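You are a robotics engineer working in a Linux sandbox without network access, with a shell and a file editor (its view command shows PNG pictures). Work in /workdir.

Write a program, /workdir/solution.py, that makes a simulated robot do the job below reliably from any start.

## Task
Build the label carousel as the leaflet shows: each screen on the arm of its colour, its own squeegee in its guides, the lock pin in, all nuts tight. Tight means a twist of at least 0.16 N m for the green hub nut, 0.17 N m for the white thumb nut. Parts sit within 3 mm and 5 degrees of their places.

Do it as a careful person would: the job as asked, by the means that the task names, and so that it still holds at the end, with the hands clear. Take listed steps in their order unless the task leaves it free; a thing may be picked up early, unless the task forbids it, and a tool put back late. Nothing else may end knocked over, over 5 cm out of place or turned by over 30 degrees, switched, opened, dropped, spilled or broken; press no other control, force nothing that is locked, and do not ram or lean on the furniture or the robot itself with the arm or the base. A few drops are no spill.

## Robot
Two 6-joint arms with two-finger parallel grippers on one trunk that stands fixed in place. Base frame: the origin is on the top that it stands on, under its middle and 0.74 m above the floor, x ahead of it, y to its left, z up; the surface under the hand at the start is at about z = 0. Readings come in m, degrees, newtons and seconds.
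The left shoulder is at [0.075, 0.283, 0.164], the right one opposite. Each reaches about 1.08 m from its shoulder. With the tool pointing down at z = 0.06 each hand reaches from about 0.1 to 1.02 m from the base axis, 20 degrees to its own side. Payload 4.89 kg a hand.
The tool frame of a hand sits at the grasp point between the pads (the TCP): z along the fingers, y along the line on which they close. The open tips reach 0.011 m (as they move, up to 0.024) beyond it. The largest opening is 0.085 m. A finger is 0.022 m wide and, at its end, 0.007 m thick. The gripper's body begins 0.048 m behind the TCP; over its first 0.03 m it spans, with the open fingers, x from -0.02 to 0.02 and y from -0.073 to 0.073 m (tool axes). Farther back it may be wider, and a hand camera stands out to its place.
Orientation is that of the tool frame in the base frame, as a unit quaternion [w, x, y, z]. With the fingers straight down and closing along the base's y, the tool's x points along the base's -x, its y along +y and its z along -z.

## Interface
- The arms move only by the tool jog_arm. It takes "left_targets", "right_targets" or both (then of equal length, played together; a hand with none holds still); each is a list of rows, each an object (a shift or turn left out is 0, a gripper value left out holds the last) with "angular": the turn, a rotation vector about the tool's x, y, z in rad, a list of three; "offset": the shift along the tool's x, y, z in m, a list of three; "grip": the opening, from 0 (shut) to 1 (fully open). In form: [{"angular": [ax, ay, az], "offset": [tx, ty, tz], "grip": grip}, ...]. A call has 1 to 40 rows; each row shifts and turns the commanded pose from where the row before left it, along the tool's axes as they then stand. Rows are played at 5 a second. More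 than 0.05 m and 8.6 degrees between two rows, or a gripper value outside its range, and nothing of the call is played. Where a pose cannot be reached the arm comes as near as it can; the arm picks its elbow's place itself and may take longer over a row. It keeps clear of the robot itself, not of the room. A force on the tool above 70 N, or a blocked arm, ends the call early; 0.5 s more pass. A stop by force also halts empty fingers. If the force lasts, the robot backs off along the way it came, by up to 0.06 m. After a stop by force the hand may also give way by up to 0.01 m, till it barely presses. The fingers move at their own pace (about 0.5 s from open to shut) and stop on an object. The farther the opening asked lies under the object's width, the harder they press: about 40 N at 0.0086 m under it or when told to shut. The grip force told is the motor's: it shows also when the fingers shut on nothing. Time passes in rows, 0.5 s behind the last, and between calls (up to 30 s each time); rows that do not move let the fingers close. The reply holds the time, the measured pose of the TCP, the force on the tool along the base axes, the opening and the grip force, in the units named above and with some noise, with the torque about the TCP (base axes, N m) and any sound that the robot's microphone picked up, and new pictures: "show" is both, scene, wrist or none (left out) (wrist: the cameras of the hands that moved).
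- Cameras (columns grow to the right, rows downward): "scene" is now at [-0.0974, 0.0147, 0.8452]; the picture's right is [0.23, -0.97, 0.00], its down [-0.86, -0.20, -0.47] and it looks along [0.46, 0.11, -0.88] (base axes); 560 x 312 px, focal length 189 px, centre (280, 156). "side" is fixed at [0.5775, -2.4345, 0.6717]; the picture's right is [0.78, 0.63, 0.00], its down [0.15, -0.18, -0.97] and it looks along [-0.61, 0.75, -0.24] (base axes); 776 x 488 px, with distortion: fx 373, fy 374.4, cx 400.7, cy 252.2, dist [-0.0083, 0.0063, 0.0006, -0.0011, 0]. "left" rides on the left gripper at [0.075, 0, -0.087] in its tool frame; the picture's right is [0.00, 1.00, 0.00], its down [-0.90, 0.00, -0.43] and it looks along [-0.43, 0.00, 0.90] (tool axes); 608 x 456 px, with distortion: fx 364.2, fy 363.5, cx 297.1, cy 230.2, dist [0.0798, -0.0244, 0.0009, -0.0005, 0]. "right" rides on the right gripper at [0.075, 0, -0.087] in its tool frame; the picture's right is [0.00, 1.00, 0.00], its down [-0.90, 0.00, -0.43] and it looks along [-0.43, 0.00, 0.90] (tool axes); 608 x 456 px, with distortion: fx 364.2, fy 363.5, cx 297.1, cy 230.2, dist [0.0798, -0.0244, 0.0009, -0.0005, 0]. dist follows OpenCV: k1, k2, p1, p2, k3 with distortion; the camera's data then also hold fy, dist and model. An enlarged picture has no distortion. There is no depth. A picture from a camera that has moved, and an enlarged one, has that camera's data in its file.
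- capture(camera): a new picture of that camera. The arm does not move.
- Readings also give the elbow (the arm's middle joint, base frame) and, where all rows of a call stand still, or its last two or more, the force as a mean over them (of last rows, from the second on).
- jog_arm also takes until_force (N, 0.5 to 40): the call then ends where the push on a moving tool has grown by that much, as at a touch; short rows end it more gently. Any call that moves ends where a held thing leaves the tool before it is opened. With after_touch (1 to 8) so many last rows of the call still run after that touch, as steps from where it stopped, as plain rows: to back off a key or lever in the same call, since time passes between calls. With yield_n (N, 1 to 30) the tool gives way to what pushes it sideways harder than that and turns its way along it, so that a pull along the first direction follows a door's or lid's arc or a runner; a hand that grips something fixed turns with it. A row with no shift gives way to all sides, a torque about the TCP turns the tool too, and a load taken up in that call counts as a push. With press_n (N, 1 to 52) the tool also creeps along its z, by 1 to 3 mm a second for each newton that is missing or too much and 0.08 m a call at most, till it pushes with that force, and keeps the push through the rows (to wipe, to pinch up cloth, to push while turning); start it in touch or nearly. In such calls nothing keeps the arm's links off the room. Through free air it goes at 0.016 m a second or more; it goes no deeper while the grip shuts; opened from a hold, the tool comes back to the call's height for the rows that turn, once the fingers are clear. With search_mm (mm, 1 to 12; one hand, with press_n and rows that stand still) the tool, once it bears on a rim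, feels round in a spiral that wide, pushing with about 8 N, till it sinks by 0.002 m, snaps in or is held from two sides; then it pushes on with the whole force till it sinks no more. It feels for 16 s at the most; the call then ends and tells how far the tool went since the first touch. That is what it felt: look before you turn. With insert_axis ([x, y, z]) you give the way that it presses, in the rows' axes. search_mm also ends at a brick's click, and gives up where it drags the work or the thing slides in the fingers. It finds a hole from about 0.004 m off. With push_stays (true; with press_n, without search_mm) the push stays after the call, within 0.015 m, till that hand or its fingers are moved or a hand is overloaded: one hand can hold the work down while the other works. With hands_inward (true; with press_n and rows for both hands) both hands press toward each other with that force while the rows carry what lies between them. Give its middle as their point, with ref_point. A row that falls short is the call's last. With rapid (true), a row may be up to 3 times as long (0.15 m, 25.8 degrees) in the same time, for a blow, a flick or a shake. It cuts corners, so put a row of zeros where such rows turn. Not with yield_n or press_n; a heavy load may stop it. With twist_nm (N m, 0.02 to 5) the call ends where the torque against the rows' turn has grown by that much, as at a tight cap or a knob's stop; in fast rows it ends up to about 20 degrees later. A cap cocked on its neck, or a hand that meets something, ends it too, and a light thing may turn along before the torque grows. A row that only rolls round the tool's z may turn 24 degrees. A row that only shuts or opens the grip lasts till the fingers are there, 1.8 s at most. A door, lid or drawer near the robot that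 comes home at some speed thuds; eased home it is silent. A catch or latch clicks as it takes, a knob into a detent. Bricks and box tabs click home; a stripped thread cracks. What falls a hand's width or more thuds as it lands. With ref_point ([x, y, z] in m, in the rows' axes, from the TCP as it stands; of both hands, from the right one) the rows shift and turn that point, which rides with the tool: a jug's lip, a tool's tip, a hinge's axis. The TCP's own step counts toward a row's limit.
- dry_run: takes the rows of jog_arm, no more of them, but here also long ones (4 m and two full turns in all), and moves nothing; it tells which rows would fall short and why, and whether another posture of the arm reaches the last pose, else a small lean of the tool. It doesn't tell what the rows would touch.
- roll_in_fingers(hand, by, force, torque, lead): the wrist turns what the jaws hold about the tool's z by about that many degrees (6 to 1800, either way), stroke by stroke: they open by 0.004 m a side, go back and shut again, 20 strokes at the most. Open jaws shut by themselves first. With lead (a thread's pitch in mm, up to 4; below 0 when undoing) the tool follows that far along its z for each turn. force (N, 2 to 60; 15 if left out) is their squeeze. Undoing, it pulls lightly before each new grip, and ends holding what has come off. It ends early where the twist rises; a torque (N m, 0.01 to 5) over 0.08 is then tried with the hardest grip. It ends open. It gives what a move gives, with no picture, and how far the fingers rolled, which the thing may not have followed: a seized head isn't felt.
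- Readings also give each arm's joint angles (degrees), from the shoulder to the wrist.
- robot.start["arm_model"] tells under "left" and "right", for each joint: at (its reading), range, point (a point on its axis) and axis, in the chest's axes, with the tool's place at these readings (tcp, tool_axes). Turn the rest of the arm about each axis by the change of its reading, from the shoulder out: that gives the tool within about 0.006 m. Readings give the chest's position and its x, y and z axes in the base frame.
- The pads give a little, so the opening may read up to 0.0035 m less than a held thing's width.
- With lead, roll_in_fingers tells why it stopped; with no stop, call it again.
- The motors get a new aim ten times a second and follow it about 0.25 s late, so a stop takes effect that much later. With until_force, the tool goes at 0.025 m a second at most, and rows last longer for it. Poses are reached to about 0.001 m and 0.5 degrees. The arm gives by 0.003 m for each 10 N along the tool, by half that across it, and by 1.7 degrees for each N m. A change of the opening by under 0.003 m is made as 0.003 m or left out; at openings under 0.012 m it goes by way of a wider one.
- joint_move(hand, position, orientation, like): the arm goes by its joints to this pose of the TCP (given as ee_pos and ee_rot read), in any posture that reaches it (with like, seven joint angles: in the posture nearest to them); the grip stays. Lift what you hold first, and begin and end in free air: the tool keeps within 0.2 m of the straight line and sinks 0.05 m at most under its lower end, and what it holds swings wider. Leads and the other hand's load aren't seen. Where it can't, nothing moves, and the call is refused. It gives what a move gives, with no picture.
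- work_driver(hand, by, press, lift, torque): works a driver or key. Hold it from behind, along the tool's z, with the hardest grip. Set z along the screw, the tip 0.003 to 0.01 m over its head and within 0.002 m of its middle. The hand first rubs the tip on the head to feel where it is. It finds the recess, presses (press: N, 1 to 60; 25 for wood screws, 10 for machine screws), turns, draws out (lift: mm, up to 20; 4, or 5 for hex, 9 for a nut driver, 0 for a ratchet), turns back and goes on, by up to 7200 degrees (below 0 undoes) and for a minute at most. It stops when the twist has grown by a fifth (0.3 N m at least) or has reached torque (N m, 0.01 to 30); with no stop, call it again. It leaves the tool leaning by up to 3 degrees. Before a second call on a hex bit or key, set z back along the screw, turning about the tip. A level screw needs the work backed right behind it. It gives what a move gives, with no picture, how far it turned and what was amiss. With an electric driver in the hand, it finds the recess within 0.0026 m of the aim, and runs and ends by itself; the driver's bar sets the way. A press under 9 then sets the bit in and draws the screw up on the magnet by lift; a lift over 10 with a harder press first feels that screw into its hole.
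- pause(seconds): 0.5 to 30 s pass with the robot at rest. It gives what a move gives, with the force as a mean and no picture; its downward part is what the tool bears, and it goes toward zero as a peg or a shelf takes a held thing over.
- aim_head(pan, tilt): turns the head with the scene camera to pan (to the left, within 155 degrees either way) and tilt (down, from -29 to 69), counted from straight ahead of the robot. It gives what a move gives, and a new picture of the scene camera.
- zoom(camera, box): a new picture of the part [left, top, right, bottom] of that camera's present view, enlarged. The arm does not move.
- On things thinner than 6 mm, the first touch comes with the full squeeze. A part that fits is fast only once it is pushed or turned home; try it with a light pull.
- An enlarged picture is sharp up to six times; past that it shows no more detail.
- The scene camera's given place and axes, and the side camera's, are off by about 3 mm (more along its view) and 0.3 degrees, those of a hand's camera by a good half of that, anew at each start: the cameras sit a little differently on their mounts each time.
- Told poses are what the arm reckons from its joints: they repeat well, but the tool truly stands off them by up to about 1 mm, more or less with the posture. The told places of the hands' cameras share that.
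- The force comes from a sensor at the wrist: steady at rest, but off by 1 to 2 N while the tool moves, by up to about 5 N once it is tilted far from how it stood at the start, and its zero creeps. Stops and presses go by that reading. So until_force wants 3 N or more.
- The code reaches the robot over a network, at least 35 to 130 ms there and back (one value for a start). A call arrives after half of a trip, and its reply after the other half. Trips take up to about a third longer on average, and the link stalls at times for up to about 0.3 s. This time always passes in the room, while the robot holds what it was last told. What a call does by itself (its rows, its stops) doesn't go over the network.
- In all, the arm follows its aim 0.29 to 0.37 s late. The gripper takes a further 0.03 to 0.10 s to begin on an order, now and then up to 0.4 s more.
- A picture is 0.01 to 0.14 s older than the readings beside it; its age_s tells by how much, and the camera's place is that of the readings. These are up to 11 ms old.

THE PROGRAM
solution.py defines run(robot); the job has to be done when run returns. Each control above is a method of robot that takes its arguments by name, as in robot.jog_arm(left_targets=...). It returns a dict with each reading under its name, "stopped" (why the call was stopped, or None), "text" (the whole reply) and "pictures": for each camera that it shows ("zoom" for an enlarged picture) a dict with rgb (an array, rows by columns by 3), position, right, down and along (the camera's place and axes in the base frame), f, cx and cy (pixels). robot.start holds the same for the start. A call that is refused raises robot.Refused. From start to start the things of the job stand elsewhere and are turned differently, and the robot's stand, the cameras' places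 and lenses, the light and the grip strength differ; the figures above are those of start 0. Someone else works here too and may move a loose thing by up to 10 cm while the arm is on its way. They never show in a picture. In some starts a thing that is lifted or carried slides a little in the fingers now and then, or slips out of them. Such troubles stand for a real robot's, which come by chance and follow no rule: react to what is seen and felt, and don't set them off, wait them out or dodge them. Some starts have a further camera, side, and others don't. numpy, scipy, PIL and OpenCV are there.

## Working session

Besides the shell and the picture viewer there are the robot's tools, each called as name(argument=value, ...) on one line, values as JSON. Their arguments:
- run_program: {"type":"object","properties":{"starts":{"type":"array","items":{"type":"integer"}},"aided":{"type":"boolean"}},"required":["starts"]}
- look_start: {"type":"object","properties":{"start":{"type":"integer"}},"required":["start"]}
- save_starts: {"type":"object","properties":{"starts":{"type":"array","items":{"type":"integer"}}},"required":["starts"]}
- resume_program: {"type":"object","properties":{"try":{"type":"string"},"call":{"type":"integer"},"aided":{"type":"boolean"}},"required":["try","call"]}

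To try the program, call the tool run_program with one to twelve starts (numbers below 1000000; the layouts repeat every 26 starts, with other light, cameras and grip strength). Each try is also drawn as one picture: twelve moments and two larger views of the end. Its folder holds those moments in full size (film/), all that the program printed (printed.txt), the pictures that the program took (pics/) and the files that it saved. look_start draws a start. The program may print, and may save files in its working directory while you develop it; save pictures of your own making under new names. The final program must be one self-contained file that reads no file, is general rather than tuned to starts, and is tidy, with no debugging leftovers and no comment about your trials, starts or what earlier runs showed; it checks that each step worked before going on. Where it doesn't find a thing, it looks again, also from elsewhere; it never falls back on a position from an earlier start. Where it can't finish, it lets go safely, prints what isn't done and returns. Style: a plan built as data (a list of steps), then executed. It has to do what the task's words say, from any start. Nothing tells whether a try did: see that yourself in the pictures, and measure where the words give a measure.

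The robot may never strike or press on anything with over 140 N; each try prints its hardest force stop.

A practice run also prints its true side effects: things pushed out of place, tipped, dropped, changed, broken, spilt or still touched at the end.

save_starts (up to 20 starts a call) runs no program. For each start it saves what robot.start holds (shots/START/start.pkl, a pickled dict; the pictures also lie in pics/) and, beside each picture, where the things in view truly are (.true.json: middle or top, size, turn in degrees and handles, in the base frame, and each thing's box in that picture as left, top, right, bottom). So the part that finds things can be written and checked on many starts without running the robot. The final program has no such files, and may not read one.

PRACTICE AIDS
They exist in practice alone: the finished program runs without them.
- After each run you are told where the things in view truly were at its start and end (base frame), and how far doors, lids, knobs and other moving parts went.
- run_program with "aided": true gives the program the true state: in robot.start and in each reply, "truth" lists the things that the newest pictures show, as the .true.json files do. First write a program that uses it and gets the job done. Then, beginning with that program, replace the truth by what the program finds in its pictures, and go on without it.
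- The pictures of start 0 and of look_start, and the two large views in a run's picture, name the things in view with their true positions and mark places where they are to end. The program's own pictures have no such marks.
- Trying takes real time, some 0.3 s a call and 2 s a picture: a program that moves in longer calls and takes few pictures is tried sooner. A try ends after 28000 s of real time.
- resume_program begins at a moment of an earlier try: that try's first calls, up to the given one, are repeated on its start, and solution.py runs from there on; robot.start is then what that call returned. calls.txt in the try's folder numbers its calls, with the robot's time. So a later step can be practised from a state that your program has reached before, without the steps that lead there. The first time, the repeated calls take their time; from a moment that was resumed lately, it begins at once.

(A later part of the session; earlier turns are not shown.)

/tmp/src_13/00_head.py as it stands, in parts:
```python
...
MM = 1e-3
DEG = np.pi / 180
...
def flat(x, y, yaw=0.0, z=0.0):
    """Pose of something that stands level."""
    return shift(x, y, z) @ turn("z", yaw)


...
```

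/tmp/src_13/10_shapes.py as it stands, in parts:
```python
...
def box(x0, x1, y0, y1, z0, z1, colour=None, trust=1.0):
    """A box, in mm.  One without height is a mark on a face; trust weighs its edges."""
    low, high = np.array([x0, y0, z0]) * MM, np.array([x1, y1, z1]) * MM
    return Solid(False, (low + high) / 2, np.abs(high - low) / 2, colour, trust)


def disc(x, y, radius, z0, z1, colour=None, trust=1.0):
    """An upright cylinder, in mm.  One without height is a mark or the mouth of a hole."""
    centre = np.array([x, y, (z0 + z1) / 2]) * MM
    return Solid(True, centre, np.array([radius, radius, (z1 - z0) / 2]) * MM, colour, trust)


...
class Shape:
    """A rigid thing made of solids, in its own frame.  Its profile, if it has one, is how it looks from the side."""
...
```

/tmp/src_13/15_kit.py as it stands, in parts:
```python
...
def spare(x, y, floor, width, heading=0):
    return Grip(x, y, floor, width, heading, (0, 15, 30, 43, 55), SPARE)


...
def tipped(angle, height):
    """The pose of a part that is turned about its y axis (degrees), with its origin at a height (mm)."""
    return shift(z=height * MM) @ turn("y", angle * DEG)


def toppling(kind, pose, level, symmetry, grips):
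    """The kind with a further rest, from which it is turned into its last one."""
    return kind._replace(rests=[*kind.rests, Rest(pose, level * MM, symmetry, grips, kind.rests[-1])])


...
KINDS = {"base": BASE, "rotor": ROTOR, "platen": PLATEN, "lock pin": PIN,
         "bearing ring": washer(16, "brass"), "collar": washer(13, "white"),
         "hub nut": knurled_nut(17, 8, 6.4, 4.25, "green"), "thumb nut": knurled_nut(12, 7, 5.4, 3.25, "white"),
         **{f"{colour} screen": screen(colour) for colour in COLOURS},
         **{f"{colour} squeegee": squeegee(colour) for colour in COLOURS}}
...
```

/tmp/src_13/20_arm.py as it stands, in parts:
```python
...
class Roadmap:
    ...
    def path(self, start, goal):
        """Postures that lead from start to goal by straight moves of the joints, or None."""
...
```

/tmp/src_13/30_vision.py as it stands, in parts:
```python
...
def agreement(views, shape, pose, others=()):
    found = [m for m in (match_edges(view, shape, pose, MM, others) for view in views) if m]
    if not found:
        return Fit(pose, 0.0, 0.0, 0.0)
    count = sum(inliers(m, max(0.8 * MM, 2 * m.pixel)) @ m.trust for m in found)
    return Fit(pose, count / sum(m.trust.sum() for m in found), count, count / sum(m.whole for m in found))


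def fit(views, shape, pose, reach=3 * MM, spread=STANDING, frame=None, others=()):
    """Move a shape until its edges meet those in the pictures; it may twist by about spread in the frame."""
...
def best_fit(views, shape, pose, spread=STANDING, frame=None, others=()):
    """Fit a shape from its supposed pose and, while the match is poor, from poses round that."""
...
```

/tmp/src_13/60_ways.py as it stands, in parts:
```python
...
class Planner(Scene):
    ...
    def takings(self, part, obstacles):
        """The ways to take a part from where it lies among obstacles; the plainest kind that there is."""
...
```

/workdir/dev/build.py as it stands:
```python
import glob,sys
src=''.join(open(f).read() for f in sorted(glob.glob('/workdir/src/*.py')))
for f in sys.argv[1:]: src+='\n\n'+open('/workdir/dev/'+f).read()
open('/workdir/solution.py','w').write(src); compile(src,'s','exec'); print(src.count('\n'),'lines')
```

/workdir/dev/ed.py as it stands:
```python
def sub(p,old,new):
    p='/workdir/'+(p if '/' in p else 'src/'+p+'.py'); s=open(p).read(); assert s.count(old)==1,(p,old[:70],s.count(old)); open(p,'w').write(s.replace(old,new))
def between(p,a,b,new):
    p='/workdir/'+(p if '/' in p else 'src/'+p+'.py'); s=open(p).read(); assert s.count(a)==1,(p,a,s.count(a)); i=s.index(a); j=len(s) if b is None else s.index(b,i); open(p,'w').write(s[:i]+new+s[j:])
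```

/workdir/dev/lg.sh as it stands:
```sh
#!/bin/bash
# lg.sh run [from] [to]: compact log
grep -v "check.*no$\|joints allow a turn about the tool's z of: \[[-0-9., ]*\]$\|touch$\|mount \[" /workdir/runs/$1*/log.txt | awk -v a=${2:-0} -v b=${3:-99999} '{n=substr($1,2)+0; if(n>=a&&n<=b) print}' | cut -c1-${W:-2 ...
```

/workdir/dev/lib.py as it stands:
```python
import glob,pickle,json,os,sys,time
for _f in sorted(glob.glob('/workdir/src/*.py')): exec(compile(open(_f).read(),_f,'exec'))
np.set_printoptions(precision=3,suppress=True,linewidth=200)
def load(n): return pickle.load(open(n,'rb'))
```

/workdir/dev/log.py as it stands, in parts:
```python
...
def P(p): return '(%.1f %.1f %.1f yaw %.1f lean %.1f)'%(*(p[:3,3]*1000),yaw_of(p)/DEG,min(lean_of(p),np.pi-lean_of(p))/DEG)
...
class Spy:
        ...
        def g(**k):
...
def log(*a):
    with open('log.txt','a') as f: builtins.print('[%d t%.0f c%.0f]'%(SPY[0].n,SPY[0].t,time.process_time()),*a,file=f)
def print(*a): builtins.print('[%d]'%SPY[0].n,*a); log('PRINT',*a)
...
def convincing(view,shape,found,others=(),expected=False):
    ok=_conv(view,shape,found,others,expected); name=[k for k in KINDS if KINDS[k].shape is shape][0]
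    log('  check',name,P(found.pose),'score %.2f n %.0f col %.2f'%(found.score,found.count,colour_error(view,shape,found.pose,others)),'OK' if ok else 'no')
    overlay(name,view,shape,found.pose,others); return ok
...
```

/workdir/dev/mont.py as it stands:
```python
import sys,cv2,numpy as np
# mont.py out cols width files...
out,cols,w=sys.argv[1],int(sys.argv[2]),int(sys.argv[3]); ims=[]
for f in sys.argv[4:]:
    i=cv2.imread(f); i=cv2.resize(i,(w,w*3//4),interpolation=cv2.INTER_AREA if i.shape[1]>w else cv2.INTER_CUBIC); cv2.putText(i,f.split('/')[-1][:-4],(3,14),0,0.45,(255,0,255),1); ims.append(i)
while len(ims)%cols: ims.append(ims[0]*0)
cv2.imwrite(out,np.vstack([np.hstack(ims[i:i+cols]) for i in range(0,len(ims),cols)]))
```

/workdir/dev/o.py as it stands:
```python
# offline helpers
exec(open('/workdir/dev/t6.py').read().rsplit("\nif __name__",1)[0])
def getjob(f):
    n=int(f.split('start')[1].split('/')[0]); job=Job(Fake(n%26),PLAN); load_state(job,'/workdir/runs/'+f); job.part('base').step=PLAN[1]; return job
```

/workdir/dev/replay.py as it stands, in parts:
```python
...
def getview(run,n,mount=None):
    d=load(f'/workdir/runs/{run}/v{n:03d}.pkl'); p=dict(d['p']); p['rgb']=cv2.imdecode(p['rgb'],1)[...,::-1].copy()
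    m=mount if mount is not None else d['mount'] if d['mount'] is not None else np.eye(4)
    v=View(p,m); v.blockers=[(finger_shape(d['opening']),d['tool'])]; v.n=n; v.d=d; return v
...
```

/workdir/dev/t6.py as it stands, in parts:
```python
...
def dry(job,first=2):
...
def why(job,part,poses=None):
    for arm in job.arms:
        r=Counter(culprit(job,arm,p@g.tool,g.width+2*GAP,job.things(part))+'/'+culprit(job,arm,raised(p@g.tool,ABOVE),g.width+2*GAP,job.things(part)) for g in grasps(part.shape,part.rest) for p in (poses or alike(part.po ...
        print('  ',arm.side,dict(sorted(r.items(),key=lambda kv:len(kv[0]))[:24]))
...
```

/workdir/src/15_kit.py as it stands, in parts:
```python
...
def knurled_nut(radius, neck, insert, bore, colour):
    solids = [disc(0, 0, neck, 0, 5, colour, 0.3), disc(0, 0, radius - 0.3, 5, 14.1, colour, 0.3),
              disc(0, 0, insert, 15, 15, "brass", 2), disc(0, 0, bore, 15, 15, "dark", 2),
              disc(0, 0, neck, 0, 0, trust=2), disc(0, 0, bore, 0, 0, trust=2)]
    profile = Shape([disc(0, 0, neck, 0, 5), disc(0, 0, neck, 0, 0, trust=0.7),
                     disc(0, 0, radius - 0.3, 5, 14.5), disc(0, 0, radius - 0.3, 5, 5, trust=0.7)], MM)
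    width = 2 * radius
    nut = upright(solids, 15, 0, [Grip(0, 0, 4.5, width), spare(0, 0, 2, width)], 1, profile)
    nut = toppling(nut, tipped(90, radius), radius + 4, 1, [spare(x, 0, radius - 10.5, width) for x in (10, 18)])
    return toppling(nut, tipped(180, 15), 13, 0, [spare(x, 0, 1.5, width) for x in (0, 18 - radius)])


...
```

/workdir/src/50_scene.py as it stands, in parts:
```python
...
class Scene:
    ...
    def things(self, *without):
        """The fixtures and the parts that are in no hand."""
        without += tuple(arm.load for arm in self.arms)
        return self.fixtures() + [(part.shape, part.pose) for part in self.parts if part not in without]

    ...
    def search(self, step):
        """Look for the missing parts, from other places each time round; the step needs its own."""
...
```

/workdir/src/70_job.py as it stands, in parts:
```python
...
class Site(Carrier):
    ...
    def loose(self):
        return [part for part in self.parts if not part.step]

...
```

```bash
cd /workdir; dev/lg.sh 050 | grep -v dry_run | uniq | head -70
```

```text
[605 t0 c1] STATE 16
[616 t1414 c17]   check thumb nut (323.2 288.6 17.4 yaw -2.5 lean 85.8) score 0.72 n 105 col 0.38 OK
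[616 t1414 c25]   check thumb nut (340.6 314.4 19.9 yaw 82.8 lean 86.1) score 0.66 n 126 col 0.65 OK
[616 t1414 c28]   check thumb nut (352.9 313.9 20.8 yaw 89.5 lean 89.4) score 0.52 n 73 col 0.51 OK
[616 t1414 c32]   check thumb nut (341.0 313.9 19.4 yaw 87.9 lean 89.2) score 0.53 n 76 col 0.78 OK
[616 t1414 c36]   check thumb nut (341.0 314.0 19.3 yaw 87.8 lean 89.2) score 0.53 n 77 col 0.65 OK
[617 t1414 c41]   check thumb nut (412.1 390.5 68.7 yaw 85.7 lean 86.1) score 0.61 n 72 col 0.03 OK
[618 t1414 c57]   check thumb nut (411.8 390.5 69.2 yaw 84.8 lean 86.2) score 0.60 n 72 col 0.02 OK
[621 t1414 c79]   check thumb nut (411.1 389.9 70.5 yaw 87.7 lean 86.6) score 0.62 n 75 col 0.05 OK
[621 t1414 c80]   check thumb nut (410.7 389.3 74.0 yaw 84.5 lean 83.9) score 0.62 n 84 col 0.05 OK
[621 t1414 c83]   check thumb nut (390.4 368.1 74.2 yaw -92.4 lean 89.7) score 0.50 n 71 col 0.16 OK
[623 t1414 c103]   check thumb nut (410.1 389.4 73.3 yaw 87.1 lean 86.6) score 0.64 n 88 col 0.13 OK
[623 t1414 c110]   check thumb nut (409.0 379.1 71.2 yaw 82.3 lean 87.1) score 0.52 n 93 col 0.20 OK
[623 t1414 c114]   check thumb nut (408.4 367.5 76.2 yaw -87.2 lean 87.9) score 0.50 n 90 col 0.17 OK
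[639 t1591 c199]   check thumb nut (547.1 257.7 75.1 yaw 179.7 lean 81.6) score 0.56 n 108 col 0.80 OK
[640 t1591 c206]   check thumb nut (399.9 420.3 74.0 yaw -150.0 lean 86.9) score 0.61 n 115 col 0.59 OK
[643 t1591 c237]   check thumb nut (524.9 -30.7 69.7 yaw -22.2 lean 89.7) score 0.54 n 103 col 0.51 OK
[643 t1591 c241]   check thumb nut (533.0 -13.0 71.0 yaw 176.7 lean 90.0) score 0.48 n 58 col 0.65 OK
[646 t1591 c270]   check thumb nut (445.5 201.7 21.0 yaw 90.7 lean 78.9) score 0.61 n 119 col 0.31 OK
[661 t1755 c353]   check thumb nut (377.8 411.1 93.7 yaw 92.3 lean 87.7) score 0.46 n 81 col 0.40 OK
[663 t1755 c369]   check thumb nut (242.1 298.3 10.9 yaw -89.6 lean 85.4) score 0.59 n 75 col 0.51 OK
[663 t1755 c373]   check thumb nut (238.1 296.3 17.0 yaw 86.8 lean 90.0) score 0.55 n 75 col 0.43 OK
[663 t1755 c380]   check thumb nut (240.6 319.2 12.5 yaw -91.3 lean 79.9) score 0.55 n 104 col 0.43 OK
[663 t1755 c384]   check thumb nut (239.0 295.4 14.8 yaw -90.8 lean 87.7) score 0.50 n 60 col 0.50 OK
[663 t1755 c387]   check thumb nut (241.8 298.6 13.0 yaw -89.7 lean 85.4) score 0.59 n 75 col 0.44 OK
[665 t1755 c397]   check thumb nut (299.5 577.7 12.0 yaw -162.5 lean 90.0) score 0.57 n 106 col 0.28 OK
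[665 t1755 c400]   check thumb nut (317.8 584.5 12.0 yaw -152.2 lean 90.0) score 0.73 n 111 col 0.39 OK
[668 t1755 c429]   check thumb nut (241.0 295.1 12.0 yaw 87.4 lean 90.0) score 0.51 n 58 col 0.52 OK
[668 t1755 c433]   check thumb nut (241.4 298.3 11.7 yaw -91.5 lean 85.3) score 0.60 n 77 col 0.49 OK
[674 t1920 c477]   check thumb nut (316.5 582.7 12.1 yaw -154.6 lean 90.0) score 0.78 n 137 col 0.22 OK
[674 t1920 c481] PRINT screw on thumb nut (black screen): the thumb nut cannot be reached
[682 t1934 c543]   check thumb nut (374.1 328.7 79.9 yaw -67.0 lean 90.0) score 0.51 n 61 col 1.04 OK
[684 t1934 c560]   check thumb nut (248.7 307.3 65.0 yaw 86.5 lean 89.5) score 0.53 n 83 col 0.45 OK
[684 t1934 c564]   check thumb nut (248.7 307.3 64.9 yaw 84.8 lean 89.5) score 0.53 n 83 col 0.45 OK
[684 t1934 c568]   check thumb nut (247.9 308.4 60.4 yaw 87.7 lean 79.7) score 0.56 n 84 col 0.43 OK
[684 t1934 c576]   check thumb nut (241.7 295.8 21.2 yaw 88.0 lean 85.5) score 0.50 n 78 col 0.45 OK
[685 t1934 c584]   check thumb nut (317.8 584.6 12.0 yaw -157.1 lean 90.0) score 0.64 n 86 col 0.50 OK
[685 t1934 c588]   check thumb nut (298.9 577.8 12.0 yaw -161.6 lean 90.0) score 0.46 n 71 col 0.38 OK
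[691 t2076 c621]   check thumb nut (316.6 582.4 12.1 yaw -160.5 lean 90.0) score 0.77 n 136 col 0.20 OK
[691 t2076 c625] PRINT screw on thumb nut (black screen): the thumb nut cannot be reached
[697 t2091 c668]   check thumb nut (396.7 377.0 68.1 yaw -94.1 lean 83.5) score 0.67 n 116 col 0.19 OK
[700 t2091 c683]   check thumb nut (247.5 305.5 59.4 yaw 87.4 lean 89.0) score 0.52 n 81 col 0.41 OK
[700 t2091 c688]   check thumb nut (260.7 302.5 20.7 yaw 178.4 lean 84.9) score 0.49 n 94 col 0.46 OK
[700 t2091 c691]   check thumb nut (247.4 305.2 56.7 yaw 88.1 lean 77.5) score 0.53 n 80 col 0.49 OK
[700 t2091 c696]   check thumb nut (240.9 317.5 12.0 yaw -88.7 lean 90.0) score 0.46 n 80 col 0.44 OK
[700 t2091 c699]   check thumb nut (241.7 298.0 12.0 yaw -91.3 lean 90.0) score 0.46 n 70 col 0.44 OK
[701 t2091 c710]   check thumb nut (352.2 317.1 18.5 yaw -92.2 lean 76.2) score 0.69 n 130 col 0.68 OK
[702 t2091 c717]   check thumb nut (317.8 583.5 12.0 yaw -164.3 lean 90.0) score 0.61 n 80 col 0.45 OK
[702 t2091 c722]   check thumb nut (298.9 577.7 12.0 yaw -161.8 lean 90.0) score 0.47 n 73 col 0.39 OK
[711 t2224 c760]   check thumb nut (436.3 224.0 24.6 yaw -0.8 lean 88.7) score 0.77 n 133 col 0.55 OK
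[711 t2224 c764]   check thumb nut (435.9 212.0 24.1 yaw -164.4 lean 89.1) score 0.77 n 126 col 0.56 OK
[712 t2224 c775]   check thumb nut (469.8 -85.4 42.0 yaw 92.3 lean 90.0) score 0.55 n 75 col 0.39 OK
[712 t2224 c779]   check thumb nut (470.5 -85.8 42.0 yaw -91.4 lean 90.0) score 0.57 n 79 col 0.37 OK
[712 t2224 c783]   check thumb nut (470.0 -92.8 43.9 yaw 92.9 lean 78.1) score 0.61 n 115 col 0.08 OK
[713 t2224 c789]   check thumb nut (475.4 -140.8 42.0 yaw 95.3 lean 90.0) score 0.59 n 89 col 0.09 OK
[713 t2224 c792]   check thumb nut (470.6 -122.9 38.5 yaw 95.9 lean 85.2) score 0.60 n 90 col 0.20 OK
[713 t2224 c797]   check thumb nut (475.2 -141.4 44.4 yaw 97.6 lean 87.8) score 0.58 n 91 col 0.15 OK
[714 t2224 c807]   check thumb nut (360.7 -190.9 31.2 yaw -89.8 lean 84.3) score 0.80 n 98 col 0.34 OK
[714 t2224 c808]   check thumb nut (372.8 -210.3 33.9 yaw -90.4 lean 85.1) score 0.84 n 108 col 0.46 OK
[714 t2224 c812]   check thumb nut (362.4 -207.2 44.9 yaw 83.6 lean 87.2) score 0.66 n 88 col 0.32 OK
[715 t2224 c818]   check thumb nut (548.7 222.1 90.3 yaw 169.5 lean 89.2) score 0.46 n 69 col 0.72 OK
[717 t2224 c836]   check thumb nut (469.6 -190.1 41.8 yaw -88.9 lean 85.6) score 0.68 n 131 col 0.24 OK
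[717 t2224 c840]   check thumb nut (471.9 -210.9 42.0 yaw 99.9 lean 90.0) score 0.58 n 76 col 0.20 OK
[717 t2224 c844]   check thumb nut (470.8 -210.7 45.6 yaw 95.8 lean 85.1) score 0.59 n 81 col 0.25 OK
[717 t2224 c851]   check thumb nut (471.9 -210.9 42.0 yaw -84.0 lean 90.0) score 0.57 n 76 col 0.23 OK
[717 t2224 c855]   check thumb nut (458.6 -190.4 38.5 yaw -87.6 lean 87.7) score 0.53 n 85 col 0.46 OK
[718 t2224 c860]   check thumb nut (471.3 -85.4 42.0 yaw -97.7 lean 90.0) score 0.57 n 81 col 0.44 OK
[718 t2224 c864]   check thumb nut (427.6 -85.5 44.4 yaw -99.7 lean 88.7) score 0.56 n 78 col 0.51 OK
[718 t2224 c867]   check thumb nut (458.3 -86.0 45.7 yaw -89.9 lean 87.6) score 0.53 n 79 col 0.51 OK
[719 t2224 c873]   check thumb nut (474.8 -155.3 43.9 yaw 161.4 lean 87.0) score 0.59 n 97 col 0.20 OK
```

```bash
cd /workdir; python - <<'E'
exec(open('/workdir/dev/ed.py').read())
sub('15_kit','''    nut = toppling(nut, tipped(90, radius), radius + 4, 1, [spare(x, 0, radius - 10.5, width) for x in (10, 18)])
''','''    on_rim = [*(spare(x, 0, radius - 10.5, width) for x in (10, 18)),
              *(spare(7.5, y, radius - 8, 15, 90) for y in (-6, 0, 6))]
    nut = toppling(nut, tipped(90, radius), radius + 4, 1, on_rim)
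''')
E
python dev/build.py; cat dev/plan_lib.py | head -30; cat > /tmp/a.py <<'E'
exec(open("/workdir/dev/o.py").read())
job=getjob('043_start179/state_15.pkl')
nut=next(p for p in job.loose() if p.name=='thumb nut')
nut.pose=flat(0.3166,0.5826,(-157)*DEG)@KINDS['thumb nut'].rests[1].pose; print(nut.middle)
print([(round(c,2),a.side,g.width,g.slant,P(p@g.tool)) for c,a,g,p in job.takings(nut,job.things(nut))])
why(job,nut)
print(dry(job,16))
E
python /tmp/a.py
```

```text
2550 lines
exec(open('/workdir/dev/lib.py').read()); exec(open('/workdir/dev/truth.py').read())
OFF={'red':-51,'black':-17,'yellow':17,'blue':51}
def truth_of(n):
    T={}
    for f in glob.glob(f'/workdir/shots/{n}/pics/*.true.json'):
        for t in json.load(open(f))['things']: T.setdefault((t['name'],tuple(t['centre'])),t)
    return list(T.values())
def room_of(T):
    r=np.mean([np.array(t['centre'][:2])-[OFF[t['name'].split()[1]]/1000,0] for t in T if 'squeegee' in t['name']],0); return flat(*r)
class Fake:
    def __init__(s,n): s.start=load(f'/workdir/shots/{n}/start.pkl')
[0.31 0.58 0.01]
[(np.float64(2.9), 'left', 0.015, False, '(315.5 565.9 29.2 yaw 113.0 lean 43.0)')]
   right {'noIK/noIK': 78, 'hubnut-3+tn-6+rot-0/ok': 1, 'WALL-8+hubnut-5+tn-4/WALL-8': 1, 'WALL-3+hubnut-3+tn-6/WALL-3': 1, 'blaS-13+hubnut-3+tn-6+rot-0/ok': 1, 'WALL-8+blaS-4+hubnut-5+tn-4/WALL-8': 1, 'WALL-3+blaS-9+hubnut-3+tn-6/WALL-3': 1, 'col-27+blaS-27+bearin-6+pla-3+yelS-25+hubnut-41+bas-27+tn-33+tn-62+tn-20+redS-23+bluS-48+rot-56/ok': 1, 'WALL-2+col-26+blaS-27+bearin-8+pla-3+yelS-26+hubnut-38+bas-25+tn-35+tn-63+tn-14+redS-25+bluS-48+rot-58/WALL-2': 1, 'col-27+blaS-27+bearin-6+pla-3+yelS-25+hubnut-41+bas-27+tn-33+tn-62+tn-20+redS-23+bluS-48+rot-56+TABL-12/blaS-12': 1, 'WALL-8+col-25+blaS-28+bearin-9+pla-1+yelS-25+hubnut-36+bas-22+tn-37+tn-63+tn-9+redS-26+bluS-49+rot-58+locpin-4/WALL-8':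 1, 'WALL-2+col-26+blaS-27+bearin-8+pla-3+yelS-26+hubnut-38+bas-25+tn-35+tn-63+tn-14+redS-25+bluS-48+rot-58+TABL-12/WALL-2+blaS-8': 1, 'WALL-8+col-25+blaS-28+bearin-9+pla-1+yelS-25+hubnut-36+bas-22+tn-37+tn-63+tn-9+redS-26+bluS-49+rot-58+locpin-4+TABL-12/WALL-8+blaS-4': 1}
   left {'ok/ok': 1, 'noIK/noIK': 8, 'blaS-8/ok': 1, 'blaS-13/ok': 2, 'range/range': 4, 'WALL-8/WALL-8': 2, 'WALL-3/WALL-3': 1, 'WALL-76/WALL-76': 2, 'WALL-56/WALL-56': 2, 'WALL-71/WALL-71': 2, 'WALL-53/WALL-53': 2, 'WALL-90/WALL-90': 2, 'WALL-61/WALL-61': 1, 'WALL-28/WALL-28': 1, 'WALL-24/WALL-24': 1, 'WALL-50/WALL-50': 2, 'WALL-84/WALL-84': 1, 'WALL-55/WALL-55': 1, 'WALL-23/WALL-23': 1, 'WALL-19/WALL-19': 1, 'WALL-45/WALL-45': 1, 'WALL-96/WALL-96': 1, 'WALL-79/WALL-79': 1, 'WALL-17/WALL-17': 1}
['h0.52 l37', '<tn l4.0>', '<tn r2.7>', 'srr', 'srr', 'srr', 'srr', 'v8/14']
```

```bash
cd /workdir; for n in 168 177 165 160 171; do echo == $n; grep -v "dry_run\|touch$" runs/043_start$n/log.txt | uniq | grep -B4 -A3 "PRINT" | cut -c1-175; done
```

```text
== 168
[140 t255 c54]   placed rotor score 0.92 n 477 (399.8 259.7 54.0 yaw -179.8 lean 0.1) target (399.9 259.7 54.0 yaw 180.0 lean 0.0)
[140 t255 c54] STATE 5
[140 t255 c55] WAY collar left cost 0.00 pick (441.9 158.8 25.2 yaw 165.0 lean 0.0) place (399.8 259.6 99.2 yaw -179.8 lean 0.0)
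[145 t263 c55]   check collar (442.1 158.8 0.0 yaw -15.0 lean 0.0) score 0.99 n 143 col 0.13 OK
[150 t270 c55] PRINT slide on collar (rotor): the collar is not in the fingers
[155 t280 c58]   check collar (519.8 203.7 -0.0 yaw 0.0 lean 0.0) score 0.99 n 133 col 0.21 OK
[155 t280 c59] WAY collar left cost 0.00 pick (519.8 203.7 25.2 yaw 165.0 lean 0.0) place (399.8 259.6 99.2 yaw -179.8 lean 0.0)
[159 t290 c59]   check collar (519.8 204.2 0.0 yaw -15.0 lean 0.0) score 0.99 n 144 col 0.22 OK
== 177
[289 t536 c68]   placed hub nut score 0.92 n 158 (377.6 461.4 82.8 yaw 178.6 lean 0.7) target (377.7 462.2 82.5 yaw 178.6 lean 0.0)
[289 t536 c68] STATE 8
[289 t536 c69] WAY yellow screen right cost 2.00 pick (518.1 339.7 31.4 yaw -179.8 lean 30.0) place (204.2 210.7 31.5 yaw 180.0 lean 30.0)
[295 t553 c73]   check yellow screen (525.0 166.6 -0.1 yaw 89.9 lean 0.0) score 0.70 n 343 col 1.04 OK
[299 t562 c74] PRINT slide on yellow screen (rotor): the yellow screen is not free to be taken
[304 t568 c76]   check yellow screen (526.2 422.6 0.1 yaw -90.1 lean 0.0) score 0.93 n 532 col 0.68 OK
[304 t568 c80]   check yellow screen (525.7 166.6 -0.1 yaw 89.9 lean 0.0) score 0.73 n 355 col 1.72 no
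[305 t568 c80]   check thumb nut (354.0 227.3 -0.0 yaw 0.0 lean 0.0) score 0.97 n 127 col 0.69 OK
--
[374 t690 c87] STATE 10
[374 t690 c87] WAY blue screen left cost 0.31 pick (528.6 551.5 26.6 yaw -89.7 lean 0.1) place (441.6 459.8 88.8 yaw 178.3 lean 0.0)
[382 t710 c88]   check blue screen (529.4 488.2 -0.2 yaw 90.3 lean 0.1) score 0.94 n 317 col 0.40 OK
[391 t723 c88]      > jog_arm {} heard: thud | stopped in row 10 (left hand): the held thing left the tool; the commanded pose is now the measured one
[391 t723 c88] PRINT slide on blue screen (rotor): the left arm did not get where it was sent (stopped in row 10 (left hand): the held thing left the tool; the commanded pose 
[391 t723 c88] PRINT slide on blue screen (rotor): the blue screen is not in the fingers
[396 t732 c99]   check blue screen (433.6 496.2 -0.2 yaw 54.7 lean 0.0) score 0.91 n 544 col 0.25 OK
[396 t732 c104]   check blue screen (433.5 496.7 13.0 yaw 53.4 lean 5.5) score 0.53 n 252 col 0.20 no
[396 t732 c104] WAY blue screen left cost 0.45 pick (470.0 547.7 26.7 yaw -125.3 lean 0.0) place (441.6 459.8 88.8 yaw 178.3 lean 0.0)
--
[441 t811 c108]   placed black screen score 0.89 n 449 (378.2 461.2 66.8 yaw 88.9 lean 3.1) target (378.0 461.2 62.0 yaw 89.0 lean 0.0)
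[441 t811 c108] STATE 12
[441 t811 c109] WAY thumb nut left cost 0.15 pick (540.4 85.1 28.3 yaw 165.0 lean 0.0) place (317.8 462.0 106.3 yaw -135.9 lean 0.0)
[445 t818 c109]   check thumb nut (540.2 84.6 -0.0 yaw -15.0 lean 0.0) score 0.96 n 130 col 0.67 OK
[451 t826 c109] PRINT screw on thumb nut (yellow screen): the thumb nut is not in the fingers
[456 t834 c122]   check thumb nut (604.6 376.6 15.0 yaw 180.0 lean 0.0) score 0.50 n 86 col 0.09 no
[457 t834 c125]   check thumb nut (476.5 159.8 76.2 yaw 179.0 lean 76.7) score 0.71 n 141 col 0.28 no
[457 t834 c125]   check thumb nut (476.5 159.8 76.2 yaw 179.0 lean 76.7) score 0.71 n 141 col 0.28 OK
== 165
[311 t522 c64]   placed yellow screen score 0.84 n 199 (406.5 210.1 63.4 yaw 179.5 lean 1.9) target (406.5 209.5 62.0 yaw 178.7 lean 0.0)
[311 t522 c64] STATE 9
[311 t522 c64] WAY red screen right cost 0.19 pick (275.4 311.3 26.8 yaw -89.9 lean 0.1) place (405.0 146.6 88.8 yaw 88.7 lean 0.0)
[315 t529 c65]   check red screen (275.0 247.6 0.0 yaw 89.9 lean 0.1) score 0.95 n 315 col 0.31 OK
[321 t537 c65] PRINT slide on red screen (rotor): the red screen is not in the fingers
[326 t546 c73]   check red screen (316.6 313.2 0.1 yaw 92.8 lean 0.0) score 0.84 n 432 col 0.21 OK
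[326 t546 c77]   check red screen (316.3 313.4 13.0 yaw 92.5 lean 5.5) score 0.60 n 246 col 0.21 no
[326 t546 c77] WAY red screen right cost 0.32 pick (313.7 373.9 28.7 yaw -87.2 lean 12.0) place (405.1 148.8 90.6 yaw 88.7 lean 12.0)
== 160
[185 t321 c57]   lower off [-0.2   0.42 18.59] F [2.6 0.4 1.2] M [0.   0.04 0.18] open 13.6
[186 t338 c57]      > jog_arm {'press_n': 8, 'search_mm': 3} the right tool went since the first touch: [-0.0027, 0.0004, -0.0016]
[188 t339 c57]   lower off [-3.    1.22 16.99] F [1.6 0.  1.3] M [-0.01 -0.02  0.09] open 13.6
[191 t342 c57]   lower off [-3.4   0.92 16.49] F [1.9 0.6 1.2] M [-0.02 -0.02  0.07] open 13.6
[192 t344 c57] PRINT lock lock pin (rotor): the lock pin does not go down
[195 t347 c57]   held score 0.81 n 81 change in tool [-1.52  0.01 -0.5   0.01 -0.55 -0.09] opening 13.6
[195 t347 c61]   host rotor score 0.80 n 406 (410.1 263.1 53.8 yaw -179.5 lean 0.2) change [0.18 0.12 0.02 0.01 0.08 0.45] 1 views
[199 t355 c61]   lower off [ 0.48 -0.22 18.73] F [1.2 0.5 1. ] M [-0.01 -0.02  0.07] open 13.6
== 171
[908 t1833 c222]   check thumb nut (459.2 360.0 77.9 yaw 20.5 lean 0.5) score 0.52 n 68 col 0.74 no
[908 t1833 c223]   check thumb nut (339.6 360.0 77.8 yaw 124.2 lean 0.5) score 0.65 n 88 col 0.64 no
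[908 t1833 c224]   check thumb nut (400.2 299.8 77.9 yaw -112.3 lean 0.3) score 0.56 n 74 col 0.59 no
[908 t1833 c225]   check thumb nut (399.4 419.8 77.9 yaw 113.7 lean 0.5) score 0.56 n 73 col 0.69 no
[908 t1833 c225] PRINT centre: the blue screen is not to be seen
[911 t1846 c225]   check blue screen (399.3 360.0 63.0 yaw 0.4 lean 0.3) score 0.83 n 386 col 0.16 OK
[911 t1846 c225]   check base (399.9 360.5 0.0 yaw 179.7 lean 0.1) score 0.93 n 69 col 0.28 OK
[911 t1846 c226]   check thumb nut (459.3 361.8 77.9 yaw 20.6 lean 0.5) score 0.47 n 62 col 0.95 no
```

```bash
cd /workdir; awk '/STATE 16/,0' runs/043_start171/log.txt | grep -v "dry_run\|touch$" | uniq | grep "thumb nut\|STATE\|centre\|SKEW" | sed 's/ t[0-9]* c[0-9]*//; s/(.*)//; s/check thumb nut//' | awk '{k=$1; $1=""; a[k]=a[k] " |" $0; if(!(k in s)){s[k]=1; o[++n]=k}} END{for(i=1;i<=n;i++) print o[i], a[o[i]]}' | cut -c1-200; grep "yellow screen" runs/043_start177/log.txt | head -8 | cut -c1-150; cd runs/043_start171; python /workdir/dev/mont.py /tmp/m.png 2 760 o908_thumb_nut.jpg o911_thumb_nut.jpg ../043_start177/o295_yellow_screen.jpg $(ls ../043_start177/o0*yellow_screen.jpg | head -1)
```

```text
[688]  | STATE 16
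[691]  | score 0.65 n 87 col 0.59 no | score 0.71 n 93 col 0.62 OK | score 0.70 n 92 col 0.63 OK | score 0.66 n 87 col 0.65 no
[694]  | score 0.81 n 106 col 0.55 OK | score 0.82 n 108 col 0.55 OK | score 0.80 n 106 col 0.47 OK | score 0.81 n 106 col 0.52 OK | SKEW yellow screen 1.10
[709]  | score 0.68 n 90 col 0.57 OK | score 0.78 n 103 col 0.64 OK | score 0.73 n 96 col 0.66 OK | score 0.73 n 96 col 0.68 OK | SKEW yellow screen 1.04
[724]  | score 0.75 n 99 col 0.64 OK | score 0.76 n 100 col 0.63 OK | score 0.71 n 94 col 0.65 OK | score 0.77 n 102 col 0.68 OK | SKEW yellow screen -0.31
[734]  | STATE 17
[737]  | score 0.74 n 98 col 0.67 OK | score 0.75 n 99 col 0.60 OK | score 0.75 n 98 col 0.66 OK | score 0.66 n 87 col 0.67 no | SKEW red screen -0.12 | STATE 18
[740]  | score 0.82 n 108 col 0.60 OK | score 0.79 n 104 col 0.53 OK | score 0.80 n 105 col 0.60 OK | score 0.74 n 98 col 0.56 OK | SKEW blue screen -2.25
[755]  | score 0.83 n 109 col 0.49 OK | score 0.76 n 100 col 0.59 OK | score 0.82 n 107 col 0.60 OK | score 0.78 n 103 col 0.59 OK | SKEW blue screen -2.21
[770]  | score 0.83 n 109 col 0.56 OK | score 0.79 n 104 col 0.56 OK | score 0.79 n 103 col 0.58 OK | score 0.76 n 100 col 0.56 OK | SKEW blue screen 0.22
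[780]  | STATE 19
[783]  | score 0.81 n 107 col 0.58 OK | score 0.76 n 100 col 0.56 OK | score 0.81 n 106 col 0.63 OK | score 0.74 n 97 col 0.56 OK | SKEW black screen -0.42 | STATE 20
[803]  | STATE 21
[823]  | STATE 22
[843]  | STATE 23
[864]  | STATE 24
[867]  | score 0.47 n 62 col 0.90 no | score 0.52 n 68 col 0.91 no | score 0.51 n 67 col 0.95 no | score 0.46 n 61 col 0.96 no
[870]  | score 0.50 n 66 col 0.85 no | score 0.52 n 68 col 0.82 no | score 0.55 n 73 col 0.82 no | score 0.50 n 65 col 0.76 no
[873]  | score 0.53 n 69 col 0.83 no | score 0.63 n 82 col 0.79 no | score 0.65 n 85 col 0.76 no | score 0.48 n 63 col 0.81 no
[876]  | score 0.48 n 65 col 0.87 no | score 0.52 n 70 col 0.93 no | score 0.49 n 64 col 0.99 no | score 0.48 n 62 col 0.97 no
[880]  | score 0.55 n 73 col 0.87 no | score 0.70 n 92 col 0.73 OK | score 0.53 n 72 col 0.81 no | score 0.63 n 86 col 0.80 no
[883]  | score 0.64 n 84 col 0.73 no | score 0.77 n 101 col 0.57 OK | score 0.75 n 102 col 0.60 OK | score 0.53 n 71 col 0.74 no
[886]  | score 0.59 n 79 col 0.88 no | score 0.53 n 71 col 0.80 no | score 0.49 n 64 col 0.82 no | score 0.57 n 75 col 0.78 no
[889]  | score 0.67 n 91 col 0.70 no | score 0.62 n 81 col 0.80 no | score 0.49 n 65 col 0.86 no | score 0.56 n 76 col 0.79 no
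[892]  | score 0.62 n 81 col 0.83 no | score 0.78 n 105 col 0.58 OK | score 0.63 n 83 col 0.76 no | score 0.72 n 98 col 0.62 OK
[895]  | score 0.67 n 88 col 0.77 no | score 0.77 n 104 col 0.66 OK | score 0.79 n 107 col 0.54 OK | score 0.63 n 82 col 0.71 no
[898]  | score 0.63 n 86 col 0.73 no | score 0.53 n 70 col 0.81 no | score 0.57 n 74 col 0.82 no | score 0.53 n 69 col 0.70 no
[902]  | score 0.48 n 63 col 0.81 no | score 0.71 n 94 col 0.69 OK | score 0.61 n 80 col 0.75 no | score 0.71 n 95 col 0.75 OK
[905]  | score 0.62 n 82 col 0.86 no | score 0.77 n 102 col 0.57 OK | score 0.81 n 110 col 0.62 OK | score 0.53 n 69 col 0.77 no
[908]  | score 0.52 n 68 col 0.74 no | score 0.65 n 88 col 0.64 no | score 0.56 n 74 col 0.59 no | score 0.56 n 73 col 0.69 no | PRINT centre: the blue screen is not to be seen
[911]  | score 0.47 n 62 col 0.95 no | score 0.51 n 67 col 0.91 no | score 0.49 n 64 col 0.91 no | score 0.45 n 59 col 0.95 no
[914]  | score 0.49 n 64 col 0.85 no | score 0.55 n 73 col 0.75 no | score 0.49 n 64 col 0.90 no | score 0.51 n 67 col 0.78 no
[917]  | score 0.48 n 63 col 0.82 no | score 0.50 n 66 col 0.76 no | score 0.58 n 77 col 0.78 no | score 0.49 n 64 col 0.82 no
[920]  | score 0.47 n 64 col 0.93 no | score 0.51 n 68 col 0.92 no | score 0.48 n 63 col 0.98 no | score 0.48 n 63 col 1.91 no
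[924]  | score 0.51 n 67 col 0.77 no | score 0.66 n 87 col 0.73 no | score 0.55 n 73 col 0.81 no | score 0.69 n 93 col 0.71 OK
[927]  | score 0.61 n 80 col 0.81 no | score 0.75 n 99 col 0.59 OK | score 0.79 n 107 col 0.59 OK | score 0.54 n 72 col 0.76 no
[930]  | score 0.50 n 66 col 0.91 no | score 0.48 n 65 col 0.77 no | score 0.48 n 63 col 0.82 no | score 0.49 n 65 col 0.84 no
[933]  | score 0.67 n 91 col 0.60 no | score 0.62 n 81 col 0.78 no | score 0.55 n 72 col 0.85 no | score 0.50 n 68 col 0.77 no
[936]  | score 0.56 n 73 col 0.84 no | score 0.80 n 108 col 0.56 OK | score 0.71 n 93 col 0.74 OK | score 0.79 n 106 col 0.59 OK | centre -0.5949877823673063
[951]  | score 0.47 n 62 col 0.91 no | score 0.53 n 70 col 0.89 no | score 0.53 n 69 col 0.98 no | score 0.47 n 61 col 1.00 no
[954]  | score 0.49 n 64 col 0.91 no | score 0.55 n 72 col 0.71 no | score 0.60 n 78 col 0.83 no | score 0.52 n 68 col 0.75 no
[957]  | score 0.56 n 73 col 0.84 no | score 0.58 n 76 col 0.76 no | score 0.60 n 79 col 0.77 no | score 0.48 n 63 col 0.84 no
[960]  | score 0.48 n 65 col 0.81 no | score 0.52 n 70 col 0.90 no | score 0.46 n 61 col 0.98 no | score 0.48 n 63 col 1.06 no
[964]  | score 0.52 n 69 col 0.87 no | score 0.66 n 87 col 0.72 no | score 0.55 n 74 col 0.80 no | score 0.63 n 86 col 0.74 no
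[967]  | score 0.60 n 79 col 0.79 no | score 0.77 n 101 col 0.57 OK | score 0.81 n 109 col 0.60 OK | score 0.48 n 64 col 0.81 no
[970]  | score 0.53 n 70 col 0.89 no | score 0.52 n 70 col 0.82 no | score 0.47 n 61 col 0.86 no | score 0.55 n 72 col 0.87 no
[973]  | score 0.64 n 87 col 0.65 no | score 0.65 n 86 col 0.76 no | score 0.62 n 82 col 0.82 no | score 0.60 n 81 col 0.75 no
[976]  | score 0.61 n 80 col 0.79 no | score 0.72 n 97 col 0.62 OK | score 0.69 n 90 col 0.78 OK | score 0.78 n 106 col 0.60 OK | centre 0.10693960857850436 | STATE end
[57 t84 c36]   check yellow screen (524.9 166.2 -0.0 yaw 90.2 lean 0.0) score 0.72 n 184 col 1.45 OK
[289 t536 c69] WAY yellow screen right cost 2.00 pick (518.1 339.7 31.4 yaw -179.8 lean 30.0) place (204.2 210.7 31.5 yaw 180.0 lean 30.0)
[295 t553 c73]   check yellow screen (525.0 166.6 -0.1 yaw 89.9 lean 0.0) score 0.70 n 343 col 1.04 OK
[299 t562 c74] PRINT slide on yellow screen (rotor): the yellow screen is not free to be taken
[304 t568 c76]   check yellow screen (526.2 422.6 0.1 yaw -90.1 lean 0.0) score 0.93 n 532 col 0.68 OK
[304 t568 c80]   check yellow screen (525.7 166.6 -0.1 yaw 89.9 lean 0.0) score 0.73 n 355 col 1.72 no
[306 t568 c81] WAY yellow screen left cost 0.44 pick (526.1 361.9 28.6 yaw -90.1 lean 12.0) place (317.0 463.7 90.6 yaw 178.6 lean 12.0)
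[312 t589 c81]   check yellow screen (525.4 422.0 0.1 yaw -89.9 lean 0.0) score 0.93 n 428 col 0.67 OK
```

View /tmp/m.png

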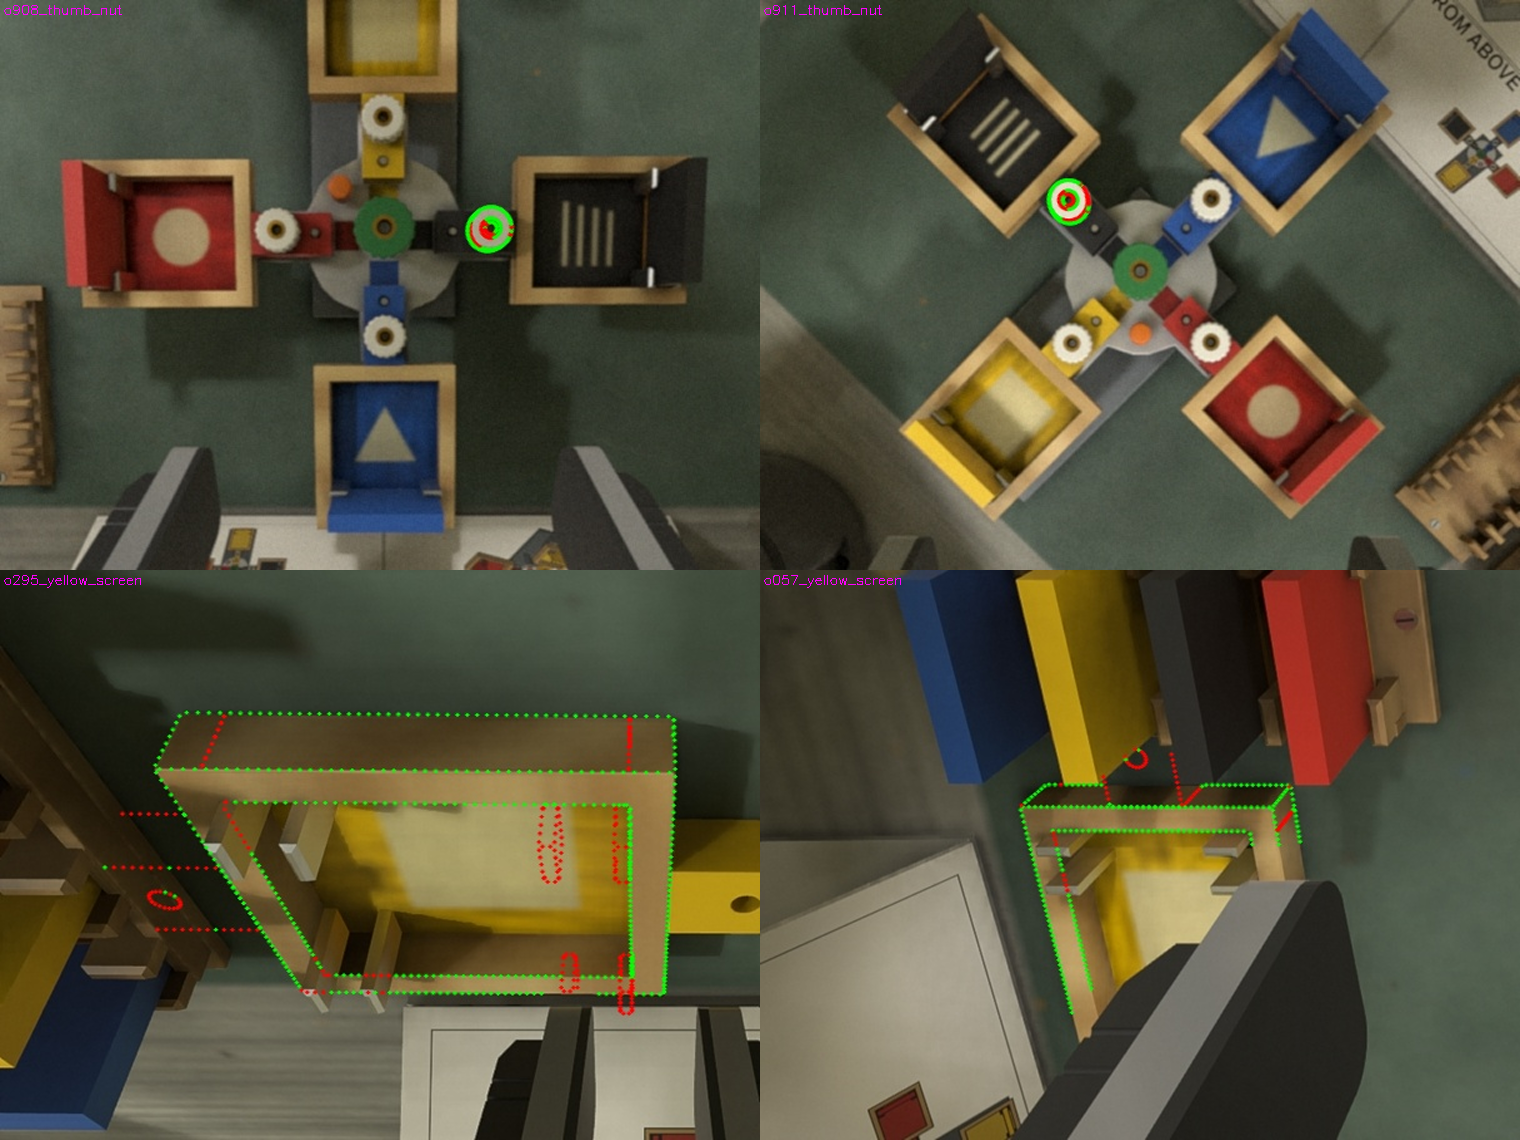

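```bash
cd /workdir; cat > /tmp/a.py <<'E'
exec(open("/workdir/dev/o.py").read())
import re
from multiprocessing import Pool
TONGUE=Shape([box(31, 78, -12, 12, 0, 16), disc(40, 0, 3.35, 16, 16, trust=2), disc(60, 0, 3.35, 16, 16, trust=2)],2*MM)
RIM=Shape([disc(0,0,11.7,5,14.1,'white')],MM)
def one(run):
    T=[];B={};state=0
    for l in open(f'/workdir/runs/{run}/log.txt'):
        m=re.search(r'STATE (\d+)',l)
        if m: state=int(m[1])
        m=re.match(r'\[(\d+) .*check (\w+ screen|thumb nut) \((\S+) (\S+) (\S+) yaw (\S+) lean (\S+)\) score (\S+).* (OK|no)',l)
        if not m: continue
        pose=flat(float(m[3])*MM,float(m[4])*MM,float(m[6])*DEG,float(m[5])*MM)
        if 'screen' in m[2] and m[9]=='OK' and state<3:
            v=getview(run,int(m[1])); f=fit([v],KINDS[m[2]].shape,pose); a=agreement([v],TONGUE,f.pose); T.append((round(a.score,2),round(f.score,2),m[2],run,m[1]))
        if m[2]=='thumb nut' and state>=16: B.setdefault(int(m[1]),[]).append((pose,float(m[8])))
    out=[]
    for n,L in B.items():
        if len(L)!=4: continue
        v=getview(run,n); F=[best_fit([v],RIM,p) for p,_ in L]
        a=np.array([complex(*p[:2,3]) for p,_ in L]); b=np.array([complex(*f.pose[:2,3]) for f in F])
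        out.append((run,n,min(s for _,s in L),min(f.score for f in F),np.angle(np.vdot(a-a.mean(),b))/DEG,all(convincing(v,RIM,f) for f in F),np.angle(-((b-b.mean())**4).sum()*-1)/4/DEG))
    return T,out
runs=[os.path.basename(d) for d in glob.glob('/workdir/runs/0[34]3_*')]
R=Pool(4).map(one,runs)
T=sorted(t for r in R for t in r[0]); print(len(T)); [print(t) for t in T[:8]]
O=[o for r in R for o in r[1]]; A=np.array([o[2:6] for o in O],float); print(len(O),np.percentile(A,[0,5,50,95,100],axis=0))
print([(o[1],round(o[6],2),round(o[6]-o[4],2)) for o in O if o[0]=='043_start171' and o[1]>864])
E
python /tmp/a.py
```

```text
76
(np.float64(0.01), np.float64(0.74), 'black screen', '043_start177', '48')
(np.float64(0.18), np.float64(0.53), 'yellow screen', '043_start177', '57')
(np.float64(0.22), np.float64(0.69), 'black screen', '033_start137', '49')
(np.float64(0.23), np.float64(0.7), 'black screen', '043_start160', '48')
(np.float64(0.27), np.float64(0.66), 'yellow screen', '043_start156', '49')
(np.float64(0.77), np.float64(0.81), 'black screen', '043_start171', '50')
(np.float64(0.77), np.float64(0.82), 'black screen', '033_start149', '49')
(np.float64(0.8), np.float64(0.84), 'blue screen', '043_start171', '65')
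194 [[ 0.45  0.63 -0.11  0.  ]
 [ 0.48  0.65 -0.08  0.  ]
 [ 0.88  0.79 -0.02  1.  ]
 [ 0.95  0.85  0.12  1.  ]
 [ 0.96  0.86  0.44  1.  ]]
[(867, np.float64(0.37), np.float64(-0.07)), (870, np.float64(0.41), np.float64(0.48)), (873, np.float64(0.4), np.float64(0.33)), (876, np.float64(0.39), np.float64(0.5)), (880, np.float64(0.41), np.float64(0.48)), (883, np.float64(0.38), np.float64(0.38)), (886, np.float64(0.46), np.float64(0.36)), (889, np.float64(0.36), np.float64(0.31)), (892, np.float64(0.38), np.float64(0.41)), (895, np.float64(0.45), np.float64(0.34)), (898, np.float64(0.35), np.float64(0.36)), (902, np.float64(0.42), np.float64(0.36)), (905, np.float64(0.39), np.float64(0.31)), (908, np.float64(0.38), np.float64(0.19)), (911, np.float64(0.4), np.float64(0.48)), (914, np.float64(0.37), np.float64(0.17)), (917, np.float64(0.39), np.float64(0.02)), (920, np.float64(0.38), np.float64(0.23)), (924, np.float64(0.43), np.float64(0.38)), (927, np.float64(0.41), np.float64(0.31)), (930, np.float64(0.41), np.float64(0.1)), (933, np.float64(0.37), np.float64(0.33)), (936, np.float64(0.38), np.float64(0.38)), (951, np.float64(-0.29), np.float64(-0.28)), (954, np.float64(-0.29), np.float64(-0.34)), (957, np.float64(-0.26), np.float64(-0.43)), (960, np.float64(-0.35), np.float64(-0.24)), (964, np.float64(-0.24), np.float64(-0.19)), (967, np.float64(-0.31), np.float64(-0.22)), (970, np.float64(-0.27), np.float64(-0.41)), (973, np.float64(-0.27), np.float64(-0.29)), (976, np.float64(-0.29), np.float64(-0.31))]
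```

```bash
cd /workdir/runs; python /workdir/dev/mont.py /tmp/m.png 2 600 043_start177/o048_black_screen.jpg 033_start137/o049_black_screen.jpg 043_start160/o048_black_screen.jpg 043_start156/o049_yellow_screen.jpg; grep -h "^\[48 .*black screen" 043_start177/log.txt 043_start160/log.txt;  grep -h "^\[49 .*screen" 033_start137/log.txt 043_start156/log.txt
```

```text
[48 t84 c16]   check black screen (292.4 291.8 -0.2 yaw -178.3 lean 0.1) score 0.88 n 433 col 0.21 OK
[48 t84 c19]   check black screen (36.5 284.0 -0.1 yaw 1.8 lean 0.1) score 0.74 n 275 col 0.76 OK
[48 t84 c22]   check black screen (168.7 407.6 0.5 yaw -88.2 lean 0.2) score 0.40 n 218 col 1.14 no
[48 t84 c25]   check black screen (176.4 151.6 -0.1 yaw 91.6 lean 0.2) score 0.36 n 198 col 1.15 no
[48 t80 c16]   check black screen (277.9 173.4 -0.1 yaw -86.7 lean 0.0) score 0.93 n 479 col 0.29 OK
[48 t80 c19]   check black screen (292.5 -82.2 -0.1 yaw 93.3 lean 0.0) score 0.70 n 366 col 1.04 OK
[48 t80 c22]   check black screen (164.9 47.0 -0.0 yaw 3.2 lean 0.0) score 0.42 n 216 col 1.00 no
[49 t79 c13]   check black screen (315.7 250.9 -0.0 yaw -101.1 lean 0.0) score 0.90 n 474 col 0.40 OK
[49 t79 c15]   check black screen (266.6 -0.4 -0.0 yaw 79.0 lean 0.0) score 0.70 n 369 col 0.91 OK
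[49 t79 c18]   check black screen (174.8 156.0 0.0 yaw -11.0 lean 0.0) score 0.46 n 240 col 1.02 no
[49 t83 c21]   check yellow screen (518.7 227.4 0.0 yaw -87.2 lean 0.0) score 0.88 n 516 col 0.56 OK
[49 t83 c24]   check yellow screen (531.2 -28.3 0.1 yaw 92.8 lean 0.0) score 0.69 n 346 col 1.52 OK
```

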